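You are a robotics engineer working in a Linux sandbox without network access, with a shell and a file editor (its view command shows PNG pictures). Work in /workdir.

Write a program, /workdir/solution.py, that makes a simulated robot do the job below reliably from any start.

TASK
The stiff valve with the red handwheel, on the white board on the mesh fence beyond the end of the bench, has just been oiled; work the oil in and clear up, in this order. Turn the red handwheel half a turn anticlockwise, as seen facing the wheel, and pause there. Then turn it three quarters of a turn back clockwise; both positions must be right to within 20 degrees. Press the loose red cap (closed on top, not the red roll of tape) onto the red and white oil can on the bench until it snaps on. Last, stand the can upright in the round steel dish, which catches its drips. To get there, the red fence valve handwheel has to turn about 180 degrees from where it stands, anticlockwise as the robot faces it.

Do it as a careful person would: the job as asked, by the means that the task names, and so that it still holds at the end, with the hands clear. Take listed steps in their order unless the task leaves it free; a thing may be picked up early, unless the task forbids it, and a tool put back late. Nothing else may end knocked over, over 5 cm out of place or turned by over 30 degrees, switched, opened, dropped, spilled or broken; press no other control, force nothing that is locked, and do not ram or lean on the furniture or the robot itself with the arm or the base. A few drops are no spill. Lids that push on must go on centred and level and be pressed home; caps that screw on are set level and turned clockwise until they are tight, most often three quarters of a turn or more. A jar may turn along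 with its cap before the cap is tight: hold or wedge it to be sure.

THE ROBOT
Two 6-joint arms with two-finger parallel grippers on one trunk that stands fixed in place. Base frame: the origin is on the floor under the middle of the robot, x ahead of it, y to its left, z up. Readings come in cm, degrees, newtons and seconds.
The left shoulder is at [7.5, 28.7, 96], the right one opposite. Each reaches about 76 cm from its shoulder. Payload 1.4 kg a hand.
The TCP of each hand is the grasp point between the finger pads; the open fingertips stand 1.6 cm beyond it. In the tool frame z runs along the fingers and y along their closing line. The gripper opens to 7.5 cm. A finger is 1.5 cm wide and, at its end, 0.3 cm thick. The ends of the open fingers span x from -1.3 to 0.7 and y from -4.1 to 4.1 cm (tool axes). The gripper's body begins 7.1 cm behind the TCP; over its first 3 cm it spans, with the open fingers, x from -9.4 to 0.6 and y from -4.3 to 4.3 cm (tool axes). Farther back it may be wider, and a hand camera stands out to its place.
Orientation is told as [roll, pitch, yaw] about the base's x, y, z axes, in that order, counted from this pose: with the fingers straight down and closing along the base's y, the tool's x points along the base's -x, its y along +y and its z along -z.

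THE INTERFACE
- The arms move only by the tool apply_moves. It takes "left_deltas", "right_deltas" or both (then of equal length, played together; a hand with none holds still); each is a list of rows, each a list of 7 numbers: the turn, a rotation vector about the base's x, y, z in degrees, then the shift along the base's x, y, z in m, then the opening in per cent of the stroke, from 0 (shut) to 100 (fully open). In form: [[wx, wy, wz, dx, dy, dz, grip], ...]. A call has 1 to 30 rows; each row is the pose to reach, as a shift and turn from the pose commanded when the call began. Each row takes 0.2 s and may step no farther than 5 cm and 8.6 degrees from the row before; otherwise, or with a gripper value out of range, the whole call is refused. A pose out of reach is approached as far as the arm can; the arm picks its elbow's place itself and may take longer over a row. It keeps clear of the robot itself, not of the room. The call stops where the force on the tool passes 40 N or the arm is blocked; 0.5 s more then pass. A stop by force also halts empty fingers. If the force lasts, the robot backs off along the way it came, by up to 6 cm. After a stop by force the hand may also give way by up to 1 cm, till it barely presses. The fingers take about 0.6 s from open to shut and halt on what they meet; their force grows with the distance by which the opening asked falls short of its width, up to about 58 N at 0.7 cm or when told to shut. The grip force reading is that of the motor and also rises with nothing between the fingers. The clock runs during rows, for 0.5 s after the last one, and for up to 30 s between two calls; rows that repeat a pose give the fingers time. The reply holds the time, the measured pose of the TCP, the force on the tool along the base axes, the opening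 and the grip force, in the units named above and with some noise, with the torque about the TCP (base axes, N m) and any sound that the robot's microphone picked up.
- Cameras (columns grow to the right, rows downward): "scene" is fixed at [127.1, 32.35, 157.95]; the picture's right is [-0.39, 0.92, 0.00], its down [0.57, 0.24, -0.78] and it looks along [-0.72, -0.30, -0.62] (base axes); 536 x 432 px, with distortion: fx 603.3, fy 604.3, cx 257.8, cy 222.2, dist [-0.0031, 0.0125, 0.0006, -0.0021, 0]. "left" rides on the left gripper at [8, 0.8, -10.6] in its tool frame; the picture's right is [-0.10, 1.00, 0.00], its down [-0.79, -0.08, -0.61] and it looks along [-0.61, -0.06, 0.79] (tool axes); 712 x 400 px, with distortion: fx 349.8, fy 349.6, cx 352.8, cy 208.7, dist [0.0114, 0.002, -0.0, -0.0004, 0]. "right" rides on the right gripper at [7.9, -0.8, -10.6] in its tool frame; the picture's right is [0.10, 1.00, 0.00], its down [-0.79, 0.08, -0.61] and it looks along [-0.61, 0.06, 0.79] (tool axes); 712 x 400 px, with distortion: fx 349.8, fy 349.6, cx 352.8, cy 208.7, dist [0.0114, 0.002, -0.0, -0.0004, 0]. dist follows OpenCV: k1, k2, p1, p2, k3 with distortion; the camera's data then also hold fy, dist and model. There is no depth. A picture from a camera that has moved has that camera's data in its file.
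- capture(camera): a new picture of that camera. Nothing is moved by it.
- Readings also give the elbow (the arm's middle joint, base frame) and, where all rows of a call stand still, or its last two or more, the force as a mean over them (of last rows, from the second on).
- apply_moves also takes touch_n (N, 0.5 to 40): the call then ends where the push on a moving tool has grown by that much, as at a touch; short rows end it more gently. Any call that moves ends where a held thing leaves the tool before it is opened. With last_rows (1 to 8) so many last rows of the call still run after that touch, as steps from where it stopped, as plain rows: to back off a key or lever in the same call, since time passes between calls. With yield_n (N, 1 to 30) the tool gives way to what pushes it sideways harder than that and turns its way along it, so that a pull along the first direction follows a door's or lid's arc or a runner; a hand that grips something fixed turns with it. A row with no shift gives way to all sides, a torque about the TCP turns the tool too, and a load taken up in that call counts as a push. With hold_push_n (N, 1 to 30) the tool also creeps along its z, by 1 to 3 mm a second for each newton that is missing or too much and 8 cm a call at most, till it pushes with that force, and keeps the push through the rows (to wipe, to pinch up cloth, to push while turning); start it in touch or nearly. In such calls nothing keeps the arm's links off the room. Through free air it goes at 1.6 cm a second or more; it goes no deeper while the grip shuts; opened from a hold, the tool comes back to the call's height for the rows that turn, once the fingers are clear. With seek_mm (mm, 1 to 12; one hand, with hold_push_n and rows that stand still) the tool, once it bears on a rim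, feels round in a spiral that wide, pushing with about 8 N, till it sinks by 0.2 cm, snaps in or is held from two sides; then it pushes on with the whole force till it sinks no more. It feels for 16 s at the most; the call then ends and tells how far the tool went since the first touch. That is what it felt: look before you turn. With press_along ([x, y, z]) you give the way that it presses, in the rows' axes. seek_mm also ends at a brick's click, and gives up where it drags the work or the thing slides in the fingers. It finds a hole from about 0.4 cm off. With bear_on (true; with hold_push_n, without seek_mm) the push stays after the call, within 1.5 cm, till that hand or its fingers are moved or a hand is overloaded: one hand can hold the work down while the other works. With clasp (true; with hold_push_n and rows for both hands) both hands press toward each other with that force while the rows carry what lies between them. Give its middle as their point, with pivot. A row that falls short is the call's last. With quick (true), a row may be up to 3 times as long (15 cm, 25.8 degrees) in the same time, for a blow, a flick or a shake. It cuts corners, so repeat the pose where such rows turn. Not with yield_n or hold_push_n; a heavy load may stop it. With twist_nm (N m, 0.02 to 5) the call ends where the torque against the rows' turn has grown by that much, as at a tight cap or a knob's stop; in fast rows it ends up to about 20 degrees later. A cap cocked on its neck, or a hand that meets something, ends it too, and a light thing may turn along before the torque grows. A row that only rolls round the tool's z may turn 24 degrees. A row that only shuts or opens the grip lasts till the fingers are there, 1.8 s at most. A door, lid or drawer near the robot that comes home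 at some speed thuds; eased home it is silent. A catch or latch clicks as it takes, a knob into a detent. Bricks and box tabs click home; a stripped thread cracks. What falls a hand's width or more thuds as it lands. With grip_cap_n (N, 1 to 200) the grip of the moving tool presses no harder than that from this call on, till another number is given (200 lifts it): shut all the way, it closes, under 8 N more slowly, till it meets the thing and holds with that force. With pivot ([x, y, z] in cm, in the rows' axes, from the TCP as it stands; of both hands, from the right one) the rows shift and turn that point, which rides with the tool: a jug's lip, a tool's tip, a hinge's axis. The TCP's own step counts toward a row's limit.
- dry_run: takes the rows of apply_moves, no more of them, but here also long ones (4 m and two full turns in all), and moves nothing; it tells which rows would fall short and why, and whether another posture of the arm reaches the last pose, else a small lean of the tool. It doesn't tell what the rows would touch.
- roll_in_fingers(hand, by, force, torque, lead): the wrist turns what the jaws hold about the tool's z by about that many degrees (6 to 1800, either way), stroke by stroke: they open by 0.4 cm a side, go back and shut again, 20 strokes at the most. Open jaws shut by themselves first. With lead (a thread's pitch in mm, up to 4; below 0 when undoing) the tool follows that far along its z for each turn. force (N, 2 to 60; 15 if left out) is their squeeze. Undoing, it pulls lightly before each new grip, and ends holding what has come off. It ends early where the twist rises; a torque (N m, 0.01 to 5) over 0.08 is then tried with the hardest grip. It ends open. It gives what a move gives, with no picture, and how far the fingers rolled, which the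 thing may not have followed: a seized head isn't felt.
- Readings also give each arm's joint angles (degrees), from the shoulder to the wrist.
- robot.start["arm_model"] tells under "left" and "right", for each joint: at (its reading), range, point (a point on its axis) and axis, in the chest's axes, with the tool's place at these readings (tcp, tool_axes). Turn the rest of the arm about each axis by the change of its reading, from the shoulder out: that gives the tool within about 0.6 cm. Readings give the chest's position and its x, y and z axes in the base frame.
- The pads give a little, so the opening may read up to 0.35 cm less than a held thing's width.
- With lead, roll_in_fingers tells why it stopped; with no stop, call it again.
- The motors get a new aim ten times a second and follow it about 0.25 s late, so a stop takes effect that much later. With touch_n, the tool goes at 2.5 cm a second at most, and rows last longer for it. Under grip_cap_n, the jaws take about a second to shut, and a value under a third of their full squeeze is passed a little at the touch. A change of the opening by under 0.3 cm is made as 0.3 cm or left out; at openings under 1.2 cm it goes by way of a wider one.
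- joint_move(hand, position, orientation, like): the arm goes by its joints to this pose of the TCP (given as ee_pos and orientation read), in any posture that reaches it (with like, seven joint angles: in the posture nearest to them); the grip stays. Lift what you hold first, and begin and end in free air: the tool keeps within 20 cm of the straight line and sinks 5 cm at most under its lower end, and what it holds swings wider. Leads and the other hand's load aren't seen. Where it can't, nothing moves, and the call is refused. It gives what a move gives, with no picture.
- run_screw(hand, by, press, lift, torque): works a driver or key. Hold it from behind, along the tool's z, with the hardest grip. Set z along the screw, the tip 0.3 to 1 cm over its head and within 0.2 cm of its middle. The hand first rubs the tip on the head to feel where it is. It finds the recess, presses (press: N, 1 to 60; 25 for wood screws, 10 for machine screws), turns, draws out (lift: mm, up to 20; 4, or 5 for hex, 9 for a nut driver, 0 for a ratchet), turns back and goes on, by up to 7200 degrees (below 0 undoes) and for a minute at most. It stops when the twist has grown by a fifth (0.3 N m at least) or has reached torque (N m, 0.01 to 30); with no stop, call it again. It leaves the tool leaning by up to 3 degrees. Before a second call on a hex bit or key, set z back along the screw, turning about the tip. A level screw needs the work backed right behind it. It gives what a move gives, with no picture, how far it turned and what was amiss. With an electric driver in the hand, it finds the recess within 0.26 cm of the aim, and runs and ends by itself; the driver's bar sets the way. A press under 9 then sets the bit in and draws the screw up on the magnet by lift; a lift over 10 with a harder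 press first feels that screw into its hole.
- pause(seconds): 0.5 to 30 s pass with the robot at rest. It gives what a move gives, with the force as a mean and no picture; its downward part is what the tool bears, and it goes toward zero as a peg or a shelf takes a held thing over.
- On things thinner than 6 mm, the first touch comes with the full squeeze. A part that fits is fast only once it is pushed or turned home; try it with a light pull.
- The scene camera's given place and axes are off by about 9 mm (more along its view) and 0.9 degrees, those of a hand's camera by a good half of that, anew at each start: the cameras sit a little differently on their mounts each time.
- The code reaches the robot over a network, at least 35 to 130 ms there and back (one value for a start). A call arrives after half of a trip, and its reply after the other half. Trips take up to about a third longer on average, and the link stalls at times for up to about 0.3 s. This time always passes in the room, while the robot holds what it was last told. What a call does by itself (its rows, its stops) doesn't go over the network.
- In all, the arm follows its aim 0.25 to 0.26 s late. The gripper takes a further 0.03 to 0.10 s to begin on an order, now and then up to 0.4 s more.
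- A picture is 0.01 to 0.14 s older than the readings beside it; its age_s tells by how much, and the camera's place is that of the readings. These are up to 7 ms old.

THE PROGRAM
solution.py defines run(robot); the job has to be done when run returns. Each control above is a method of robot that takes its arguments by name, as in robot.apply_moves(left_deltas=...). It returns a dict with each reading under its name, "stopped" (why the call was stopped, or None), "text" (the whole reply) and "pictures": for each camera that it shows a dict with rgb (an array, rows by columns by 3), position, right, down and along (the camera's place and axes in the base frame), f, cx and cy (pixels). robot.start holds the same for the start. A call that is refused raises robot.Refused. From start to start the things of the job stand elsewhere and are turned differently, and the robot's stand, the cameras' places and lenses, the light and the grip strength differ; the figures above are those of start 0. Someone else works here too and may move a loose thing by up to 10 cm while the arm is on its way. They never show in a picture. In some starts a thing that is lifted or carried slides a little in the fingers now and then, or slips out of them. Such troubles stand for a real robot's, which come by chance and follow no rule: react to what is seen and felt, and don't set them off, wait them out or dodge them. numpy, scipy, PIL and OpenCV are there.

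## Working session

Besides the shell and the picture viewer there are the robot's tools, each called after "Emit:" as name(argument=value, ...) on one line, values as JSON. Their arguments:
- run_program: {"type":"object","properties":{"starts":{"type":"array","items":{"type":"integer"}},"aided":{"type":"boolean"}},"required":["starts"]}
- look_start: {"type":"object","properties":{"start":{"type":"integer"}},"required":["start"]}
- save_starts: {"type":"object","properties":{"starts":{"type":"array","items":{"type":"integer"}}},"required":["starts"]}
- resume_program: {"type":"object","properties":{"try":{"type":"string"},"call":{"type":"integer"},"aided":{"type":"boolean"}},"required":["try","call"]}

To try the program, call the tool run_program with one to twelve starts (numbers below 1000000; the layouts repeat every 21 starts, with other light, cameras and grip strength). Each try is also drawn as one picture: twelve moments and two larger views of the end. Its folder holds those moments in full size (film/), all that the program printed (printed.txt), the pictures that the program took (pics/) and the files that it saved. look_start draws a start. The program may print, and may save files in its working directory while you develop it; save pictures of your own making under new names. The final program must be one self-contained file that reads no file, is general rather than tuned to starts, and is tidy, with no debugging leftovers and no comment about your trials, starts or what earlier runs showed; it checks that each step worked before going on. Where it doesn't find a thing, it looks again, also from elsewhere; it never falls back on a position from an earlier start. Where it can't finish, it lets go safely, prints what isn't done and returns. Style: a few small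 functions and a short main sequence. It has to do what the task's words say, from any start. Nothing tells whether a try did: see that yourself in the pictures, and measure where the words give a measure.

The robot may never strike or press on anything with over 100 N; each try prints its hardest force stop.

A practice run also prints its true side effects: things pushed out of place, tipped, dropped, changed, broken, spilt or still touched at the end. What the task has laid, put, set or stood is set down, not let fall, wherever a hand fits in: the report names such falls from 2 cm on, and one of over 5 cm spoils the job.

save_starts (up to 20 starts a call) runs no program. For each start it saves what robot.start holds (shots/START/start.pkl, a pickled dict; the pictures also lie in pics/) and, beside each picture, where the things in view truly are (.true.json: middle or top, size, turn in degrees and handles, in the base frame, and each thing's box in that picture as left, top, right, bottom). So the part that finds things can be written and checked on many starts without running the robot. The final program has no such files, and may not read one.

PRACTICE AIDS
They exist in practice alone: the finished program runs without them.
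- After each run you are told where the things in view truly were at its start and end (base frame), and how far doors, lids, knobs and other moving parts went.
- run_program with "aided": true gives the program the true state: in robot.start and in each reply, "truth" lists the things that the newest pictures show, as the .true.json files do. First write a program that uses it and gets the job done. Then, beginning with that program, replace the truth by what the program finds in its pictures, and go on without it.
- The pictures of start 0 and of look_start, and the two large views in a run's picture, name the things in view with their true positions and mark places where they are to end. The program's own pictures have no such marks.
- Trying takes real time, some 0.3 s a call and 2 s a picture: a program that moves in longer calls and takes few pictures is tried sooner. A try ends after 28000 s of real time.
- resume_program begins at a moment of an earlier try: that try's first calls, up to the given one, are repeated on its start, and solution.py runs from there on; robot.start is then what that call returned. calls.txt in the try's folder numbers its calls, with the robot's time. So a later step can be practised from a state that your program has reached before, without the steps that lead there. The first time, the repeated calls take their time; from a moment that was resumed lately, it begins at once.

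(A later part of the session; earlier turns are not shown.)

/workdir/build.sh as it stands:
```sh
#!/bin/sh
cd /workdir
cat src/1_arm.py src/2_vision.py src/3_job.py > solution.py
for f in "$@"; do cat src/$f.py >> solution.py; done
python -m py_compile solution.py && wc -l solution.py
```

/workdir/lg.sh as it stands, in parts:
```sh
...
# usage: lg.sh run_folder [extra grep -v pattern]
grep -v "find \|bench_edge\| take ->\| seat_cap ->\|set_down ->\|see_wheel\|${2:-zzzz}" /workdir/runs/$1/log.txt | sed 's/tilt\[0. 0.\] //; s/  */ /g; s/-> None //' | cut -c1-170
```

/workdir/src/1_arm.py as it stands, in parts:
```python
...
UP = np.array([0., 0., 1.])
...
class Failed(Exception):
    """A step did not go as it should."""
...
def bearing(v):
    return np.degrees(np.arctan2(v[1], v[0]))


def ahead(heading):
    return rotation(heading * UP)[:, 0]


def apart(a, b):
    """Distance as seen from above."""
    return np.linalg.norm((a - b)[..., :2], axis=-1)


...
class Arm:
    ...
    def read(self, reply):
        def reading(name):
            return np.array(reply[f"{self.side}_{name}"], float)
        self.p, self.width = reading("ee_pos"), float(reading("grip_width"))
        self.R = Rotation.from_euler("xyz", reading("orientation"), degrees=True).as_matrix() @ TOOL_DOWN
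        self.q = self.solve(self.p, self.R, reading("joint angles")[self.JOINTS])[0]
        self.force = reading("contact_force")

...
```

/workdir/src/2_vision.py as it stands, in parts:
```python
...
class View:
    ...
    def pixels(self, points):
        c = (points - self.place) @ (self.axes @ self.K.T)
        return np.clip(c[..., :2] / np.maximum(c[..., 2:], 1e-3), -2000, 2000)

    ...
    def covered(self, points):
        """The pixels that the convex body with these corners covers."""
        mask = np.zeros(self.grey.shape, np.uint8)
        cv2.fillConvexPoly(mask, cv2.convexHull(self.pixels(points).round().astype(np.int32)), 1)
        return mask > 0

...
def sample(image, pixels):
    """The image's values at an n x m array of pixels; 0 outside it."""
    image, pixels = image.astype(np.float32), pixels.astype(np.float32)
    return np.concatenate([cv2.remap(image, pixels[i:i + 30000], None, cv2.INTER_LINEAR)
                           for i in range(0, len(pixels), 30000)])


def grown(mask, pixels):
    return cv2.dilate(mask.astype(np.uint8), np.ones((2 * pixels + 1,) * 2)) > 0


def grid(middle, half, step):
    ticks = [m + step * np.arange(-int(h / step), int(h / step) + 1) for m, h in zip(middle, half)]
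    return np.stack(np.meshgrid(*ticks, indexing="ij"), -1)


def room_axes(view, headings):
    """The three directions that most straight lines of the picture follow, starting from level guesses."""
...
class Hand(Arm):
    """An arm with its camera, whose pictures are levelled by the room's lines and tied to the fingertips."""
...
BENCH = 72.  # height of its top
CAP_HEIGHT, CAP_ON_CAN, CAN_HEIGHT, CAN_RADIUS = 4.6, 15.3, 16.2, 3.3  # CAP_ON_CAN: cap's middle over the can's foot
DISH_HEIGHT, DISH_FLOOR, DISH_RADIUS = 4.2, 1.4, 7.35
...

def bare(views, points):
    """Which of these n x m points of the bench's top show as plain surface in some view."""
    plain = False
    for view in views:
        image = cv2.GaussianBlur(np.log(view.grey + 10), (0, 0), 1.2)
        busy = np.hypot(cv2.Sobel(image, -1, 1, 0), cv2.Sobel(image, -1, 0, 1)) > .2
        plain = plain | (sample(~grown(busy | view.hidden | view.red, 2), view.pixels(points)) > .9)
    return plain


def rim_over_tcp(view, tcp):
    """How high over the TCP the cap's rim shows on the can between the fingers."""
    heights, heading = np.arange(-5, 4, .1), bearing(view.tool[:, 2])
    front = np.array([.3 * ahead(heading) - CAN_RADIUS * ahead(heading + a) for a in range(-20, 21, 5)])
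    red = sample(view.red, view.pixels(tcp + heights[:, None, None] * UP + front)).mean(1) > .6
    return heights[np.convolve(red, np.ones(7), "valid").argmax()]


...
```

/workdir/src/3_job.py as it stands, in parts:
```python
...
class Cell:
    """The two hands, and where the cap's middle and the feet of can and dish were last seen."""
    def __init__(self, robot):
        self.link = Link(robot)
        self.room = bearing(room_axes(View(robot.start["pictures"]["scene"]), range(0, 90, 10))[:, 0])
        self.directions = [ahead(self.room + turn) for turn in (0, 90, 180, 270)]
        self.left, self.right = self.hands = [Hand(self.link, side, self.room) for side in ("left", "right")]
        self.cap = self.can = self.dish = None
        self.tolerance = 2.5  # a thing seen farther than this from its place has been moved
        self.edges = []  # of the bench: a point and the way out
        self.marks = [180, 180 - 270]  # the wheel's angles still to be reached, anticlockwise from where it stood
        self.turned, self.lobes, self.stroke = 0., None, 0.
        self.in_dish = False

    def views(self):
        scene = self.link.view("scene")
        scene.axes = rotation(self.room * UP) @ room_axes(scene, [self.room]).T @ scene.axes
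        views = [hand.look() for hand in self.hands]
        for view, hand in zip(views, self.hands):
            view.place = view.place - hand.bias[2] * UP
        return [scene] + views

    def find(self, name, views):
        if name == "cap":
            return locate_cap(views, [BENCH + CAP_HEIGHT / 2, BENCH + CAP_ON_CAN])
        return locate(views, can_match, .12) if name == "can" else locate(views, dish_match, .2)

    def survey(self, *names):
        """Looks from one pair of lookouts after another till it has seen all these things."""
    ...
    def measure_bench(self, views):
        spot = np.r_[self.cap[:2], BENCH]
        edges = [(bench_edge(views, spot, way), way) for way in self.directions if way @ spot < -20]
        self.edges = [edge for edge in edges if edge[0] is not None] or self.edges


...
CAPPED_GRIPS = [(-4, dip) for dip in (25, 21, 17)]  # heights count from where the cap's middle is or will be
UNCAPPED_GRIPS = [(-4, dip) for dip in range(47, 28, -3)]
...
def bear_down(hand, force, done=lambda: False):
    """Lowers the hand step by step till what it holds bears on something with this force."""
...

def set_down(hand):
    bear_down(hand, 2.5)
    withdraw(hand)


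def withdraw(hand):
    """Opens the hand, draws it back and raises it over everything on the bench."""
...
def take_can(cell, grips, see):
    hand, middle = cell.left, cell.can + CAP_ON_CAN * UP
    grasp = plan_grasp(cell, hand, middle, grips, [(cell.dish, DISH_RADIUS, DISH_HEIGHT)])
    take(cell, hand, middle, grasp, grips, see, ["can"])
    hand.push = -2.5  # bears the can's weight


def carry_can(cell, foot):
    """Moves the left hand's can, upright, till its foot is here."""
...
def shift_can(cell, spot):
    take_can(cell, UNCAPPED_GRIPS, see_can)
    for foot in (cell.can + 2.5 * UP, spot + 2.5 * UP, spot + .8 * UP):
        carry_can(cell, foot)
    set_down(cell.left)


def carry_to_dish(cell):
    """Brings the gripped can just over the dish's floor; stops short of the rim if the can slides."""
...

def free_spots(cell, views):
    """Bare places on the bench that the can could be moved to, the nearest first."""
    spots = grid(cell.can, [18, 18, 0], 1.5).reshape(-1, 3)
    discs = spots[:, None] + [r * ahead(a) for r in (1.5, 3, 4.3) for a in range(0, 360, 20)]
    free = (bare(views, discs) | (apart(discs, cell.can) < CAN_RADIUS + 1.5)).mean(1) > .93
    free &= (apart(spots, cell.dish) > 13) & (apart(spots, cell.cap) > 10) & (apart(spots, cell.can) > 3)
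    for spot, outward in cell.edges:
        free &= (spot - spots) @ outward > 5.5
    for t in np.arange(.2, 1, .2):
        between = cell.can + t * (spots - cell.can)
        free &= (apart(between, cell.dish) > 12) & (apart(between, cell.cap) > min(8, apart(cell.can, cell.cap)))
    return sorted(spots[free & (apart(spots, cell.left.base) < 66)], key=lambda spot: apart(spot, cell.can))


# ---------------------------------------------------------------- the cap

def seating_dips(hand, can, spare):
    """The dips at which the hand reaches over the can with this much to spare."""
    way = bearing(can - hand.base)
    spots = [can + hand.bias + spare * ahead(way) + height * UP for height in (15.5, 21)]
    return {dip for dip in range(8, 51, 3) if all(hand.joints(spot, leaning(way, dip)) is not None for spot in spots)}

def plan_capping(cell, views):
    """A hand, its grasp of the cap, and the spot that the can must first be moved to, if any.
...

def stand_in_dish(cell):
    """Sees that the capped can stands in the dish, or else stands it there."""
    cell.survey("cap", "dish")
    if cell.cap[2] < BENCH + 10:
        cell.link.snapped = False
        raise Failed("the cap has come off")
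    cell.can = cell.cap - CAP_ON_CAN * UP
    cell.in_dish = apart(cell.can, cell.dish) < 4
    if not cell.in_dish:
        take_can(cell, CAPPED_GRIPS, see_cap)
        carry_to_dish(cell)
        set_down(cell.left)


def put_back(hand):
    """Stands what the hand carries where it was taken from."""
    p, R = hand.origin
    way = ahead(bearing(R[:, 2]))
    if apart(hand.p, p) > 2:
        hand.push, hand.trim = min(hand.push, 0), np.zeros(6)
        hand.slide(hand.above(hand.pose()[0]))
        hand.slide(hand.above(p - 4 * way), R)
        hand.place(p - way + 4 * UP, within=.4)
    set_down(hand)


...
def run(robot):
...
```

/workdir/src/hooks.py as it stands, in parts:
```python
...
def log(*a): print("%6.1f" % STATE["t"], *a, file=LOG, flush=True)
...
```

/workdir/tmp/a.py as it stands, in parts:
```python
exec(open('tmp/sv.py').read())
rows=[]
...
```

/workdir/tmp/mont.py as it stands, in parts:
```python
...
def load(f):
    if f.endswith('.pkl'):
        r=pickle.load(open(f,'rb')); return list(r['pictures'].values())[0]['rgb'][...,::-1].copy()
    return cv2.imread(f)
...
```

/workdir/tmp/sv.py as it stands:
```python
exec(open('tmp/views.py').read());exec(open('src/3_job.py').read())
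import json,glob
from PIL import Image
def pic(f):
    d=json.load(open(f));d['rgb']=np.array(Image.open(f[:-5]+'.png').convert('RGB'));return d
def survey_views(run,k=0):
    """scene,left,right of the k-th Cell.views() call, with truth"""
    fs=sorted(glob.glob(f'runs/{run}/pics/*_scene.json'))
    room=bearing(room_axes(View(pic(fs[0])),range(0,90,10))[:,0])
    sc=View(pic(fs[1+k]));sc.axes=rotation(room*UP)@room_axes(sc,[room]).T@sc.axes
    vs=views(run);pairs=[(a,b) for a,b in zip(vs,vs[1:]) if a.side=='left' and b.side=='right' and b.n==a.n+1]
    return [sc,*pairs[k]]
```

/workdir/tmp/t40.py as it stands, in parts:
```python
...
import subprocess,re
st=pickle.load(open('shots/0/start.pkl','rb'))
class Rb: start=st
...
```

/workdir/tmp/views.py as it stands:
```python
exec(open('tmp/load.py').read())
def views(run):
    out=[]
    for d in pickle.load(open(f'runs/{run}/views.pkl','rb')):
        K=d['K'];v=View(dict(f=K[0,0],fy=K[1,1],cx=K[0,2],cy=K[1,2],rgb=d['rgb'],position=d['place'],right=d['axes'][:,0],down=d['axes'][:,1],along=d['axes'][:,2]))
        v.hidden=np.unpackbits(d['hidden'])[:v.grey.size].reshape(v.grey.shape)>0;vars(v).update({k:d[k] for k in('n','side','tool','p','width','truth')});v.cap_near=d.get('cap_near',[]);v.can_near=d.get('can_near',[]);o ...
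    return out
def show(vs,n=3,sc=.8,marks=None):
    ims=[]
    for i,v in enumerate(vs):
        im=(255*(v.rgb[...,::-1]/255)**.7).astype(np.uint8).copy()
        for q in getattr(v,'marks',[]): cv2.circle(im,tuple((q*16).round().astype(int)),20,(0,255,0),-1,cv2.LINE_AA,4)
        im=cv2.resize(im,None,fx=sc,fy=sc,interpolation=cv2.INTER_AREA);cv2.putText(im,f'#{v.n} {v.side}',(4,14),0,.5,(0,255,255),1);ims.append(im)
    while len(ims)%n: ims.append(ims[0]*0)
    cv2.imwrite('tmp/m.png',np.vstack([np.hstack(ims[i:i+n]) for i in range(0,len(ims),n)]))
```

View /workdir/tmp/m.png

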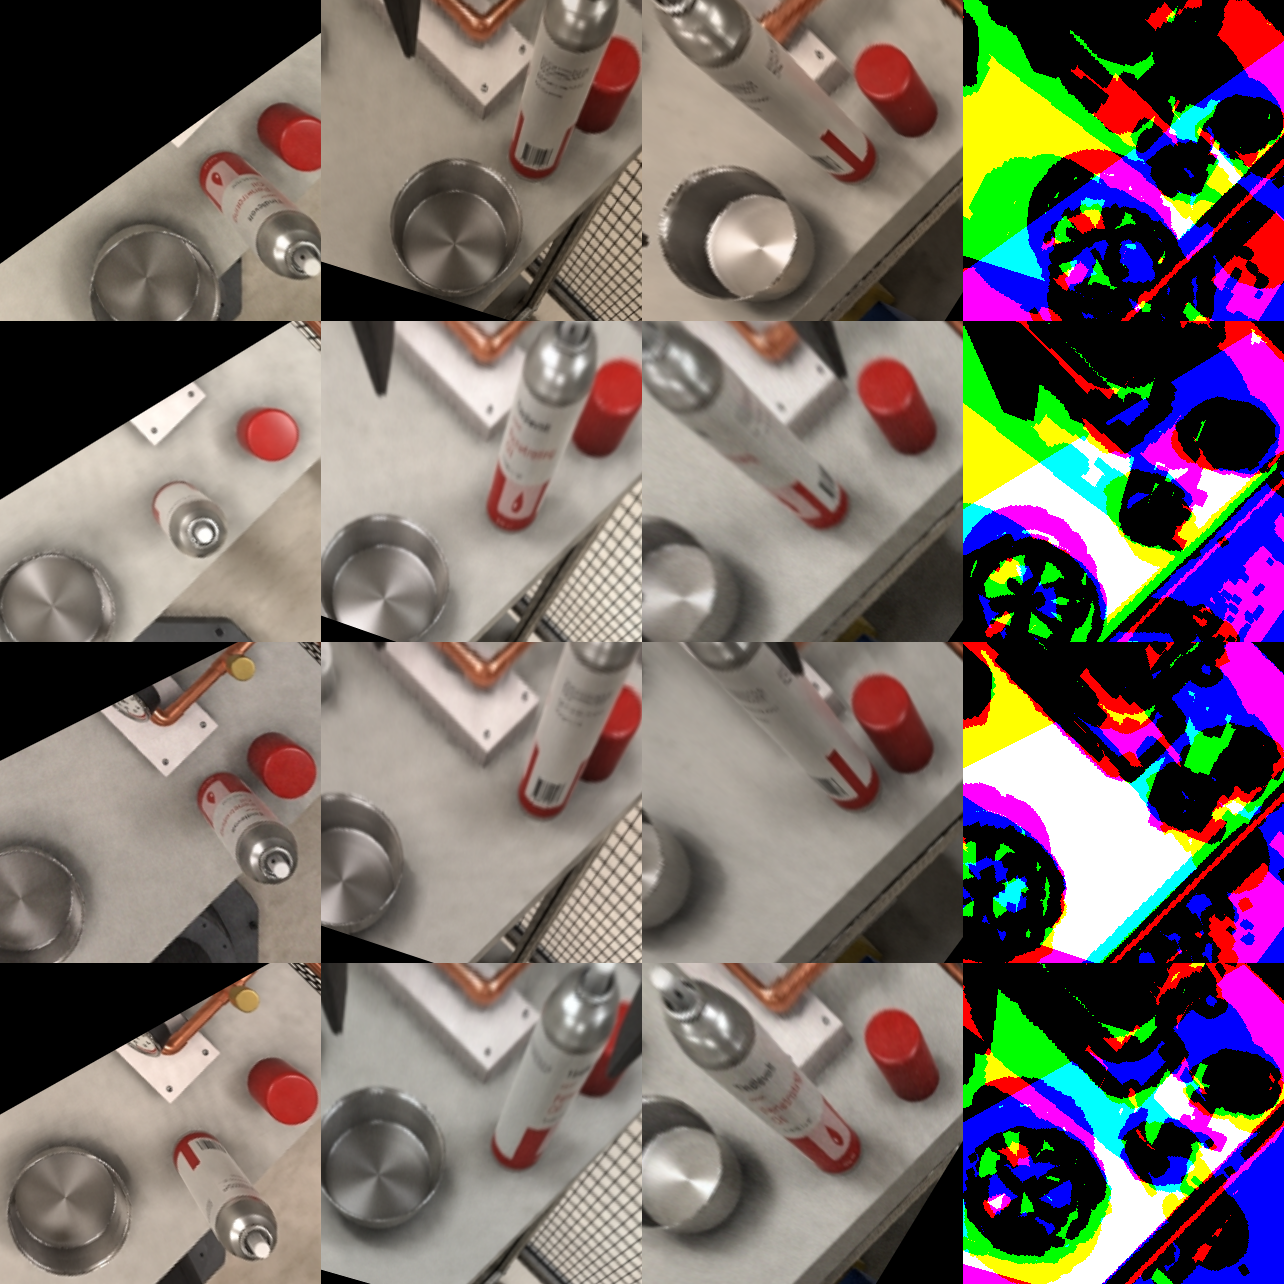

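```bash
cd /workdir; for s in 47 50 51; do echo == $s; grep "find dish\|plan_capping\|take_can ->\|set_down" runs/026_start$s/log.txt | sed 's/  */ /g' | cut -c1-150; done; echo; grep "find \|RAISED" runs/026_start43/log.txt | sed 's/  */ /g' | cut -c1-150; for s in 44 45 46; do grep -B1 "take_can ->\|bear_down" runs/026_start$s/log.txt | grep "take ->\|bear_down" | sed 's/  */ /g' | cut -c1-130; done
```

```text
== 47
 161.1 #113 find dish -> [52.84 44.32 72. ] | can=[62.3, 26.4, 80.1] dish=[51.9, 43.6, 74.1]
 161.1 #113 plan_capping -> (left, Grasp(h-16 dip41 z0.4), None) | 
 219.6 #169 find dish -> [52.34 43.89 72. ] | cap=[62.3, 26.4, 87.3] can=[62.3, 26.4, 80.1] dish=[51.9, 43.6, 74.1]
 235.3 #182 take_can -> None | can=[62.3, 26.2, 80.1]
 238.5 #188 find dish -> [53.05 44.79 72. ] | cap=[62.1, 26.2, 92.9] can=[62.0, 26.2, 85.7] dish=[51.9, 43.6, 74.1]
 241.0 #192 find dish -> [52.19 44.42 72. ] | cap=[58.3, 33.2, 93.5] can=[58.3, 33.2, 86.3] dish=[51.9, 43.6, 74.1]
 243.9 #196 find dish -> [52.66 44.24 72. ] | cap=[52.5, 43.7, 93.7] can=[52.5, 43.7, 86.4] dish=[51.9, 43.6, 74.1]
 261.3 #213 set_down -> None | l p[47.61 42.32 93.55] w7.49 F[ 2. -1. -3.] push0 | can=[52.4, 43.8, 81.5] dish=[51.9, 43.6, 74.1]
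 264.9 #218 find dish -> None | cap=[52.4, 43.8, 88.7] can=[52.4, 43.8, 81.5] dish=[51.9, 43.6, 74.1]
 269.5 #223 find dish -> None | cap=[52.4, 43.8, 88.7] can=[52.4, 43.8, 81.5] dish=[51.9, 43.6, 74.1]
 276.1 #228 find dish -> None | cap=[52.4, 43.8, 88.7] can=[52.4, 43.8, 81.5] dish=[51.9, 43.6, 74.1]
 281.8 #233 find dish -> None | cap=[52.4, 43.8, 88.7] can=[52.4, 43.8, 81.5] dish=[51.9, 43.6, 74.1]
 286.4 #238 find dish -> None | cap=[52.4, 43.8, 88.7] can=[52.4, 43.8, 81.5] dish=[51.9, 43.6, 74.1]
 292.5 #243 find dish -> [52.94 43.99 72. ] | cap=[52.4, 43.8, 88.7] can=[52.4, 43.8, 81.5] dish=[51.9, 43.6, 74.1]
== 50
 167.0 #120 find dish -> [56.73 36.64 72. ] | can=[63.3, 24.8, 80.1] dish=[57.1, 37.6, 74.1]
 167.0 #120 plan_capping -> (left, Grasp(h-5 dip44 z0.4), None) | 
 222.2 #175 find dish -> [57.33 37.64 72. ] | cap=[63.2, 24.9, 87.3] can=[63.2, 24.9, 80.1] dish=[57.1, 37.6, 74.1]
 236.9 #187 take_can -> None | can=[63.2, 24.8, 80.1]
 240.1 #193 find dish -> [57.75 38.98 72. ] | cap=[63.1, 24.9, 92.9] can=[63.0, 24.9, 85.7] dish=[57.1, 37.6, 74.1]
 243.4 #197 find dish -> [57.79 39.12 72. ] | cap=[57.1, 37.7, 93.4] can=[57.0, 37.7, 86.2] dish=[57.1, 37.6, 74.1]
 259.6 #213 set_down -> None | l p[51.97 37.05 94.32] w7.48 F[ 0. -1. -4.] push0 | can=[57.0, 37.7, 81.5] dish=[57.1, 37.6, 74.1]
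 263.0 #218 find dish -> None | cap=[57.0, 37.7, 88.7] can=[57.0, 37.7, 81.5] dish=[57.1, 37.6, 74.1]
 267.7 #223 find dish -> None | cap=[57.0, 37.7, 88.7] can=[57.0, 37.7, 81.5] dish=[57.1, 37.6, 74.1]
 273.9 #228 find dish -> None | cap=[57.0, 37.7, 88.7] can=[57.0, 37.7, 81.5] dish=[57.1, 37.6, 74.1]
 279.8 #233 find dish -> [57.56 38.23 72. ] | cap=[57.0, 37.7, 88.7] can=[57.0, 37.7, 81.5] dish=[57.1, 37.6, 74.1]
== 51
 159.5 #116 find dish -> [46.43 29.64 72. ] | cap=[66.5, 1.4, 74.3] can=[53.0, 16.8, 80.1] dish=[46.2, 30.4, 74.1]
 159.5 #116 plan_capping -> (left, Grasp(h-15 dip38 z0.4), None) | 
 212.1 #165 find dish -> [46.89 29.8 72. ] | cap=[53.0, 16.9, 87.3] can=[53.0, 16.9, 80.1] dish=[46.2, 30.4, 74.1]
 227.9 #178 take_can -> None | can=[53.0, 16.8, 80.1]
 230.3 #183 find dish -> [46.14 28.82 72. ] | cap=[52.9, 17.0, 92.9] can=[52.8, 17.1, 85.7] dish=[46.2, 30.4, 74.1]
 233.7 #187 find dish -> [46.14 28.78 72. ] | cap=[46.3, 29.8, 93.3] can=[46.2, 29.9, 86.1] dish=[46.2, 30.4, 74.1]
 250.2 #203 set_down -> None | l p[40.91 29.36 94.82] w7.48 F[ 1. 0. -4.] push0 | can=[46.3, 30.1, 81.5] dish=[46.2, 30.4, 74.1]
 253.9 #208 find dish -> None | cap=[46.3, 30.1, 88.7] can=[46.3, 30.1, 81.5] dish=[46.2, 30.4, 74.1]
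 258.5 #213 find dish -> None | cap=[46.3, 30.1, 88.7] can=[46.3, 30.1, 81.5] dish=[46.2, 30.4, 74.1]
 264.9 #218 find dish -> None | cap=[46.3, 30.1, 88.7] can=[46.3, 30.1, 81.5] dish=[46.2, 30.4, 74.1]
 270.9 #223 find dish -> [46.38 28.85 72. ] | cap=[46.3, 30.1, 88.7] can=[46.3, 30.1, 81.5] dish=[46.2, 30.4, 74.1]

 173.6 #128 find cap -> [69.58 12.08 74.3 ] | can=[64.4, 31.3, 80.1] dish=[45.7, 33.7, 74.1]
 173.6 #128 find can -> [64.85 31.7 72. ] | can=[64.4, 31.3, 80.1] dish=[45.7, 33.7, 74.1]
 173.6 #128 find dish -> [46.05 33.5 72. ] | can=[64.4, 31.3, 80.1] dish=[45.7, 33.7, 74.1]
 179.5 #132 find cap -> [69.68 12.42 74.3 ] | cap=[70.0, 12.0, 74.3] can=[64.4, 31.3, 80.1] dish=[45.7, 33.7, 74.1]
 179.5 #132 find can -> [65.5 33. 72. ] | cap=[70.0, 12.0, 74.3] can=[64.4, 31.3, 80.1] dish=[45.7, 33.7, 74.1]
 200.3 #151 find can -> [65.42 32.88 72. ] | cap=[58.0, 30.4, 94.5] can=[64.4, 31.3, 80.1] dish=[45.7, 33.7, 74.1]
 230.1 #184 find cap -> [64.33 31.34 87.3 ] | cap=[64.3, 31.4, 87.3] can=[64.3, 31.4, 80.1] dish=[45.7, 33.7, 74.1]
 230.1 #184 find dish -> [46.05 33.77 72. ] | cap=[64.3, 31.4, 87.3] can=[64.3, 31.4, 80.1] dish=[45.7, 33.7, 74.1]
 233.9 #188 find can -> [66. 34. 72.] | cap=[64.3, 31.4, 87.3] can=[64.3, 31.4, 80.1] dish=[45.7, 33.7, 74.1]
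 233.9 #188 take RAISED Failed('things have been moved')
 233.9 #188 take_can RAISED Failed('things have been moved')
 238.6 #193 find cap -> [64.48 31.25 87.3 ] | cap=[64.3, 31.4, 87.3] can=[64.3, 31.4, 80.1] dish=[45.7, 33.7, 74.1]
 238.6 #193 find dish -> [46.28 33.67 72. ] | cap=[64.3, 31.4, 87.3] can=[64.3, 31.4, 80.1] dish=[45.7, 33.7, 74.1]
 242.3 #197 find can -> [65.76 33.18 72. ] | cap=[64.3, 31.4, 87.3] can=[64.3, 31.4, 80.1] dish=[45.7, 33.7, 74.1]
 254.9 #210 find dish -> [46.04 33.67 72. ] | cap=[64.2, 31.2, 92.9] can=[64.1, 31.2, 85.7] dish=[45.7, 33.7, 74.1]
 257.3 #214 find dish -> [46.13 33.92 72. ] | cap=[58.1, 32.1, 93.4] can=[58.0, 32.1, 86.2] dish=[45.7, 33.7, 74.1]
 260.4 #218 find dish -> [46.06 33.71 72. ] | cap=[46.2, 33.4, 93.7] can=[46.3, 33.4, 86.4] dish=[45.7, 33.7, 74.1]
 279.4 #239 find cap -> [46.48 33.33 87.3 ] | cap=[46.2, 33.7, 88.7] can=[46.2, 33.7, 81.5] dish=[45.7, 33.7, 74.1]
 279.4 #239 find dish -> [46.36 34.9 72. ] | cap=[46.2, 33.7, 88.7] can=[46.2, 33.7, 81.5] dish=[45.7, 33.7, 74.1]
 170.1 #124 take -> None | l p[57.4 10.53 84.15] w6.54 F[-4. 3. 1.] push0 | cap=[66.5, 1.4, 74.3] can=[57.3, 11.3, 80.1]
 182.4 #139 bear_down -> None | l p[60.4 13.56 84.08] w6.54 F[ 1. -0. 5.] push3 | cap=[66.5, 1.4, 74.3] can=[60.2, 14.1, 80.1]
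 229.0 #186 bear_down -> None | l p[60.25 13.81 89.54] w6.5 F[-5. 1. 5.] push4 | cap=[60.4, 14.2, 87.4] can=[60.2, 14.2, 80.1]
 235.1 #193 bear_down -> None | l p[59.94 13.78 88.94] w6.5 F[-2. -0. 16.] push14 | cap=[60.3, 14.2, 87.3] can=[60.2, 14.2, 80.1]
 258.3 #214 take -> None | l p[60.23 13.67 84.41] w6.5 F[-3. 1. 1.] push0 | cap=[60.2, 14.1, 87.3] can=[60.2, 14.1, 80.1]
 275.4 #236 bear_down -> None | l p[52.59 27.41 85.65] w6.5 F[0. 0. 3.] push3 | cap=[52.6, 27.4, 88.7] can=[52.6, 27.5, 81.5]
 185.7 #130 take -> None | l p[61.1 15.29 82.92] w6.46 F[ 1. -0. 2.] push0 | cap=[70.0, 4.9, 74.3] can=[60.4, 15.3, 80.1]
 198.3 #144 bear_down -> None | l p[64.12 19.83 82.86] w6.46 F[-2. -0. 4.] push3 | cap=[70.0, 4.9, 74.3] can=[63.4, 19.8, 80.1]
 254.7 #194 bear_down -> None | l p[63.85 19.78 87.05] w6.5 F[ 1. -0. 4.] push4 | cap=[63.4, 19.9, 87.4] can=[63.3, 19.9, 80.1]
 260.3 #200 bear_down -> None | l p[63.83 19.86 86.7 ] w6.5 F[-2. 0. 12.] push12 | cap=[63.4, 19.9, 87.3] can=[63.4, 19.9, 80.1]
 288.5 #225 take -> None | l p[63.68 19.8 82.55] w6.5 F[1. 0. 1.] push0 | cap=[63.3, 19.8, 87.3] can=[63.3, 19.8, 80.1]
 310.0 #252 bear_down -> None | l p[49.06 31.8 83.8 ] w6.5 F[-1. -0. 3.] push3 | cap=[48.7, 31.8, 88.7] can=[48.8, 31.8, 81.5]
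 189.7 #129 take -> None | l p[65.74 11.2 82.38] w6.49 F[ 0. -0. 1.] push0 | cap=[70.0, 4.9, 74.3] can=[65.1, 11.2, 80.1]
 205.3 #146 bear_down -> None | l p[64.22 20.23 82.28] w6.49 F[-2. -1. 4.] push3 | cap=[70.0, 4.9, 74.3] can=[63.7, 20.1, 80.1]
 237.1 #168 take -> None | l p[64.26 19.91 82.31] w6.49 F[-0. 1. 3.] push0 | cap=[70.0, 4.9, 74.3] can=[63.7, 20.0, 80.1]
 250.9 #183 bear_down -> None | l p[55.19 19.95 82.22] w6.49 F[-1. 0. 4.] push3 | cap=[70.0, 4.9, 74.3] can=[54.7, 19.9, 80.1]
 310.9 #234 bear_down -> None | r p[54.57 20.34 88.66] w6.45 F[2. 2. 6.] push4 | cap=[55.0, 19.9, 87.4] can=[54.7, 20.0, 80.1]
 316.9 #239 bear_down RAISED Failed('stopped in row 3 (right hand): the arm was blocked; the commanded pose is now the measured on
 341.5 #260 take -> None | l p[55.66 20.31 81.89] w6.49 F[-2. 0. 1.] push0 | cap=[54.7, 20.2, 87.3] can=[54.7, 20.2, 80.1]
 363.1 #287 bear_down -> None | l p[54.32 36.43 83.27] w6.49 F[-2. -1. 2.] push3 | cap=[53.4, 36.5, 88.7] can=[53.4, 36.5, 81.5]
```

```bash
cd /workdir; python - <<'E'
p='src/2_vision.py'; s=open(p).read()
old=s[s.index('def bare('):s.index('def rim_over_tcp')]
new='''def bare(views, points, posts):
    """Which of these n x m points of the bench's top show as plain surface past the posts (foot, radius, height)."""
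    plain = False
    for view in views:
        image = cv2.GaussianBlur(np.log(view.grey + 10), (0, 0), 1.2)
        busy = np.hypot(cv2.Sobel(image, -1, 1, 0), cv2.Sobel(image, -1, 0, 1)) > .2
        for foot, radius, height in posts:
            busy |= view.covered(foot + [radius * ahead(a) + h * UP for a in range(0, 360, 30) for h in (0, height)])
        plain = plain | (sample(~grown(busy | view.hidden, 2), view.pixels(points)) > .9)
    return plain


'''
s=s.replace(old,new); open(p,'w').write(s)
p='src/3_job.py'; s=open(p).read()
old=s[s.index('def free_spots('):s.index('# ---------------------------------------------------------------- the cap\n')]
new='''def free_spots(cell, views):
    """Bare places on the bench that the can could be moved to, the nearest first."""
    spots = grid(cell.can, [21, 21, 0], 1.5).reshape(-1, 3)
    discs = spots[:, None] + [r * ahead(a) for r in (1.5, 3, 4, 5) for a in range(0, 360, 15)]
    posts = [(cell.can, CAN_RADIUS, CAN_HEIGHT), (cell.dish, DISH_RADIUS, DISH_HEIGHT),
             (cell.cap - CAP_HEIGHT / 2 * UP, CAN_RADIUS, CAP_HEIGHT)]
    known = np.any([apart(discs, foot) < radius + 2 for foot, radius, _ in posts]
                   + [(spot - discs) @ outward < 2 for spot, outward in cell.edges], 0)
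    free = (bare(views, discs, posts) | known).mean(1) > .985
    free &= (apart(spots, cell.dish) > 13) & (apart(spots, cell.cap) > 10) & (apart(spots, cell.left.base) < 66)
    for spot in [cell.can] + cell.tried:
        free &= apart(spots, spot) > 3
    for spot, outward in cell.edges:
        free &= (spot - spots) @ outward > 5.5
    for t in np.arange(.2, 1, .2):
        between = cell.can + t * (spots - cell.can)
        free &= (apart(between, cell.dish) > 12) & (apart(between, cell.cap) > min(8, apart(cell.can, cell.cap)))
    return sorted(spots[free], key=lambda spot: apart(spot, cell.can))


'''
s=s.replace(old,new)
s=s.replace('''        self.marks = [180''','''        self.tried = []  # spots that the can was taken to
        self.marks = [180''')
s=s.replace('''def set_down(hand):
    bear_down(hand, 2.5)
    withdraw(hand)
''','''def set_down(hand, highest=np.inf):
    """Stands the load on what is under it, unless that lies higher than this over where it was taken from."""
    bear_down(hand, 2.5)
    if hand.p[2] - hand.origin[0][2] > highest:
        raise Failed("something is in the way underneath")
    withdraw(hand)
''')
s=s.replace('''    take_can(cell, UNCAPPED_GRIPS, see_can)
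    for foot in (cell.can + 2.5 * UP, spot + 2.5 * UP, spot + .8 * UP):
        carry_can(cell, foot)
    set_down(cell.left)
''','''    take_can(cell, UNCAPPED_GRIPS, see_can)
    for foot in (cell.can + 2.5 * UP, spot + 2.5 * UP, spot + .8 * UP):
        carry_can(cell, foot)
    cell.tried.append(spot)
    set_down(cell.left, highest=.8)
''')
old=s[s.index('def stand_in_dish('):s.index('def put_back')]
new='''def stand_in_dish(cell):
    """Sees that the capped can stands in the dish, or else stands it there."""
    cell.survey("cap")
    if cell.cap[2] < BENCH + 10:
        cell.link.snapped = False
        raise Failed("the cap has come off")
    cell.can = cell.cap - CAP_ON_CAN * UP
    cell.in_dish = apart(cell.can, cell.dish) < 4.5
    if not cell.in_dish:
        cell.survey("dish")
        take_can(cell, CAPPED_GRIPS, see_cap)
        carry_to_dish(cell)
        set_down(cell.left, highest=DISH_HEIGHT - .6)


'''
s=s.replace(old,new)
open(p,'w').write(s)
E
cat > tmp/t41.py <<'E'
exec(open('tmp/sv.py').read())
from multiprocessing import Pool
st=pickle.load(open('shots/0/start.pkl','rb'))
class Rb: start=st
def one(run):
    try: V=survey_views(run)
    except Exception as e: return f'{run} no views {e!r}'
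    T=V[2].truth;w=np.array(T['wheel']['centre']) if 'wheel' in T else None
    c=Cell.__new__(Cell);c.left,c.right=c.hands=[Hand(Rb,s,45) for s in('left','right')];c.tried=[];c.edges=[]
    c.directions=[ahead(bearing(room_axes(V[0],range(0,90,10))[:,0])+t) for t in (0,90,180,270)]
    for n in('cap','can','dish'): setattr(c,n,c.find(n,V))
    if any(getattr(c,n) is None for n in('cap','can','dish')): return f'{run} unseen'
    c.measure_bench(V);cap=c.cap if w is None else w+[25.6,39.8,5.9]
    def plate(s):
        d=(s-cap)[:2];n=(d[0]+d[1])/2**.5;u=(d[1]-d[0])/2**.5
        return np.hypot(max(7.8-n,0),max(2.1-u,u-10.6,0))-3.3
    fs=free_spots(c,V)
    try:
        h,g,spot=plan_capping(c,V);r=(h.side,'sw%.0f'%(g.heading-bearing(c.cap-h.base)),g.dip,float(g.offset[2]),None if spot is None else f'{(spot-c.can)[:2]} plate gap {plate(spot):.1f}')
    except Failed as e: r=(e,)
    return ' '.join(map(str,('L%02d'%(int(run.split('start')[1])%21),run,len(fs),'min gap %.1f'%min([plate(s) for s in fs]+[99]),*r)))
runs=[r.split('/')[1] for pat in sys.argv[1:] for r in sorted(glob.glob(f'runs/{pat}*/views.pkl'))]
with Pool(8) as P: print('\n'.join(sorted(P.map(one,runs))))
E
nproc; time python tmp/t41.py 018 019 025 026
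```

```text
2
L00 026_start42 36 min gap 4.3 right sw0 32 0.4 None
L01 026_start43 101 min gap 2.8 left sw0 44 0.4 None
L02 018_start23 5 min gap 2.3 right sw0 35 0.4 None
L02 019_start23 4 min gap 2.1 right sw0 35 0.4 None
L02 026_start44 3 min gap 2.4 right sw0 35 0.4 None
L03 018_start24 50 min gap 2.3 left sw0 35 0.9 [0. 6.] plate gap 5.4
L03 026_start45 58 min gap 2.5 left sw0 35 0.9 [-1.5  6. ] plate gap 6.2
L04 026_start46 57 min gap 2.9 left sw10 35 0.9 [-6.  9.] plate gap 5.9
L05 026_start47 34 min gap 3.9 left sw0 44 0.4 None
L06 018_start27 21 min gap 3.7 left sw10 47 0.4 [ 3. 15.] plate gap 3.7
L06 026_start48 11 min gap 4.2 left sw10 50 0.4 [ 4.5 16.5] plate gap 4.2
L07 018_start28 20 min gap 2.0 left sw20 41 0.4 None
L07 026_start49 29 min gap 2.0 left sw20 38 0.4 None
L08 018_start29 0 min gap 99.0 left sw10 44 0.4 None
L08 019_start29 0 min gap 99.0 left sw10 44 0.4 None
L08 026_start50 1 min gap 4.5 left sw10 41 0.4 None
L09 018_start30 62 min gap 3.0 left sw10 41 0.4 None
L09 026_start51 40 min gap 3.2 left sw10 38 0.4 None
L10 018_start31 118 min gap 1.5 left sw10 47 0.4 None
L10 026_start52 99 min gap 3.2 left sw10 50 0.4 None
L11 018_start32 50 min gap 1.7 left sw10 35 0.9 [-1.5  9. ] plate gap 2.1
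L12 018_start33 86 min gap 2.5 left sw30 35 0.4 None
L13 018_start34 48 min gap 2.6 left sw0 41 0.4 None
L14 019_start35 15 min gap 2.6 left sw0 50 0.4 [ 3. 18.] plate gap 5.7
L15 019_start36 95 min gap 2.6 left sw0 35 0.9 None
L15 025_start36 102 min gap 1.9 left sw0 35 0.9 None
L16 019_start37 49 min gap 0.9 left sw10 35 0.9 [0. 6.] plate gap 7.7
L17 019_start38 38 min gap 3.3 right sw0 8 0.9 None
L17 025_start38 41 min gap 3.2 right sw0 8 1.4 None
L18 019_start39 59 min gap 1.5 right sw0 8 0.4 None
L19 019_start40 61 min gap 2.3 left sw20 44 0.4 None
L20 019_start41 26 min gap 1.8 left sw10 35 0.9 [-1.5  9. ] plate gap 3.3
real	1m48.080s
user	3m7.126s
sys	0m19.434s
```

```bash
cd /workdir; ./build.sh hooks; cat > lg.sh <<'E'
#!/bin/sh
# usage: lg.sh run_folder [extra grep -v pattern]
awk '/plan_capping/{on=1} on||/RAISED|!!/' /workdir/runs/$1/log.txt | grep -v "find \|bench_edge\| take ->\| seat_cap ->\|set_down ->\|see_wheel\|press ->\|take_can ->\|${2:-zzzz}" | sed 's/tilt\[0. 0.\] //; s/  */ /g; s/-> None //' | cut -c1-170
E
```

```text
1186 solution.py
```

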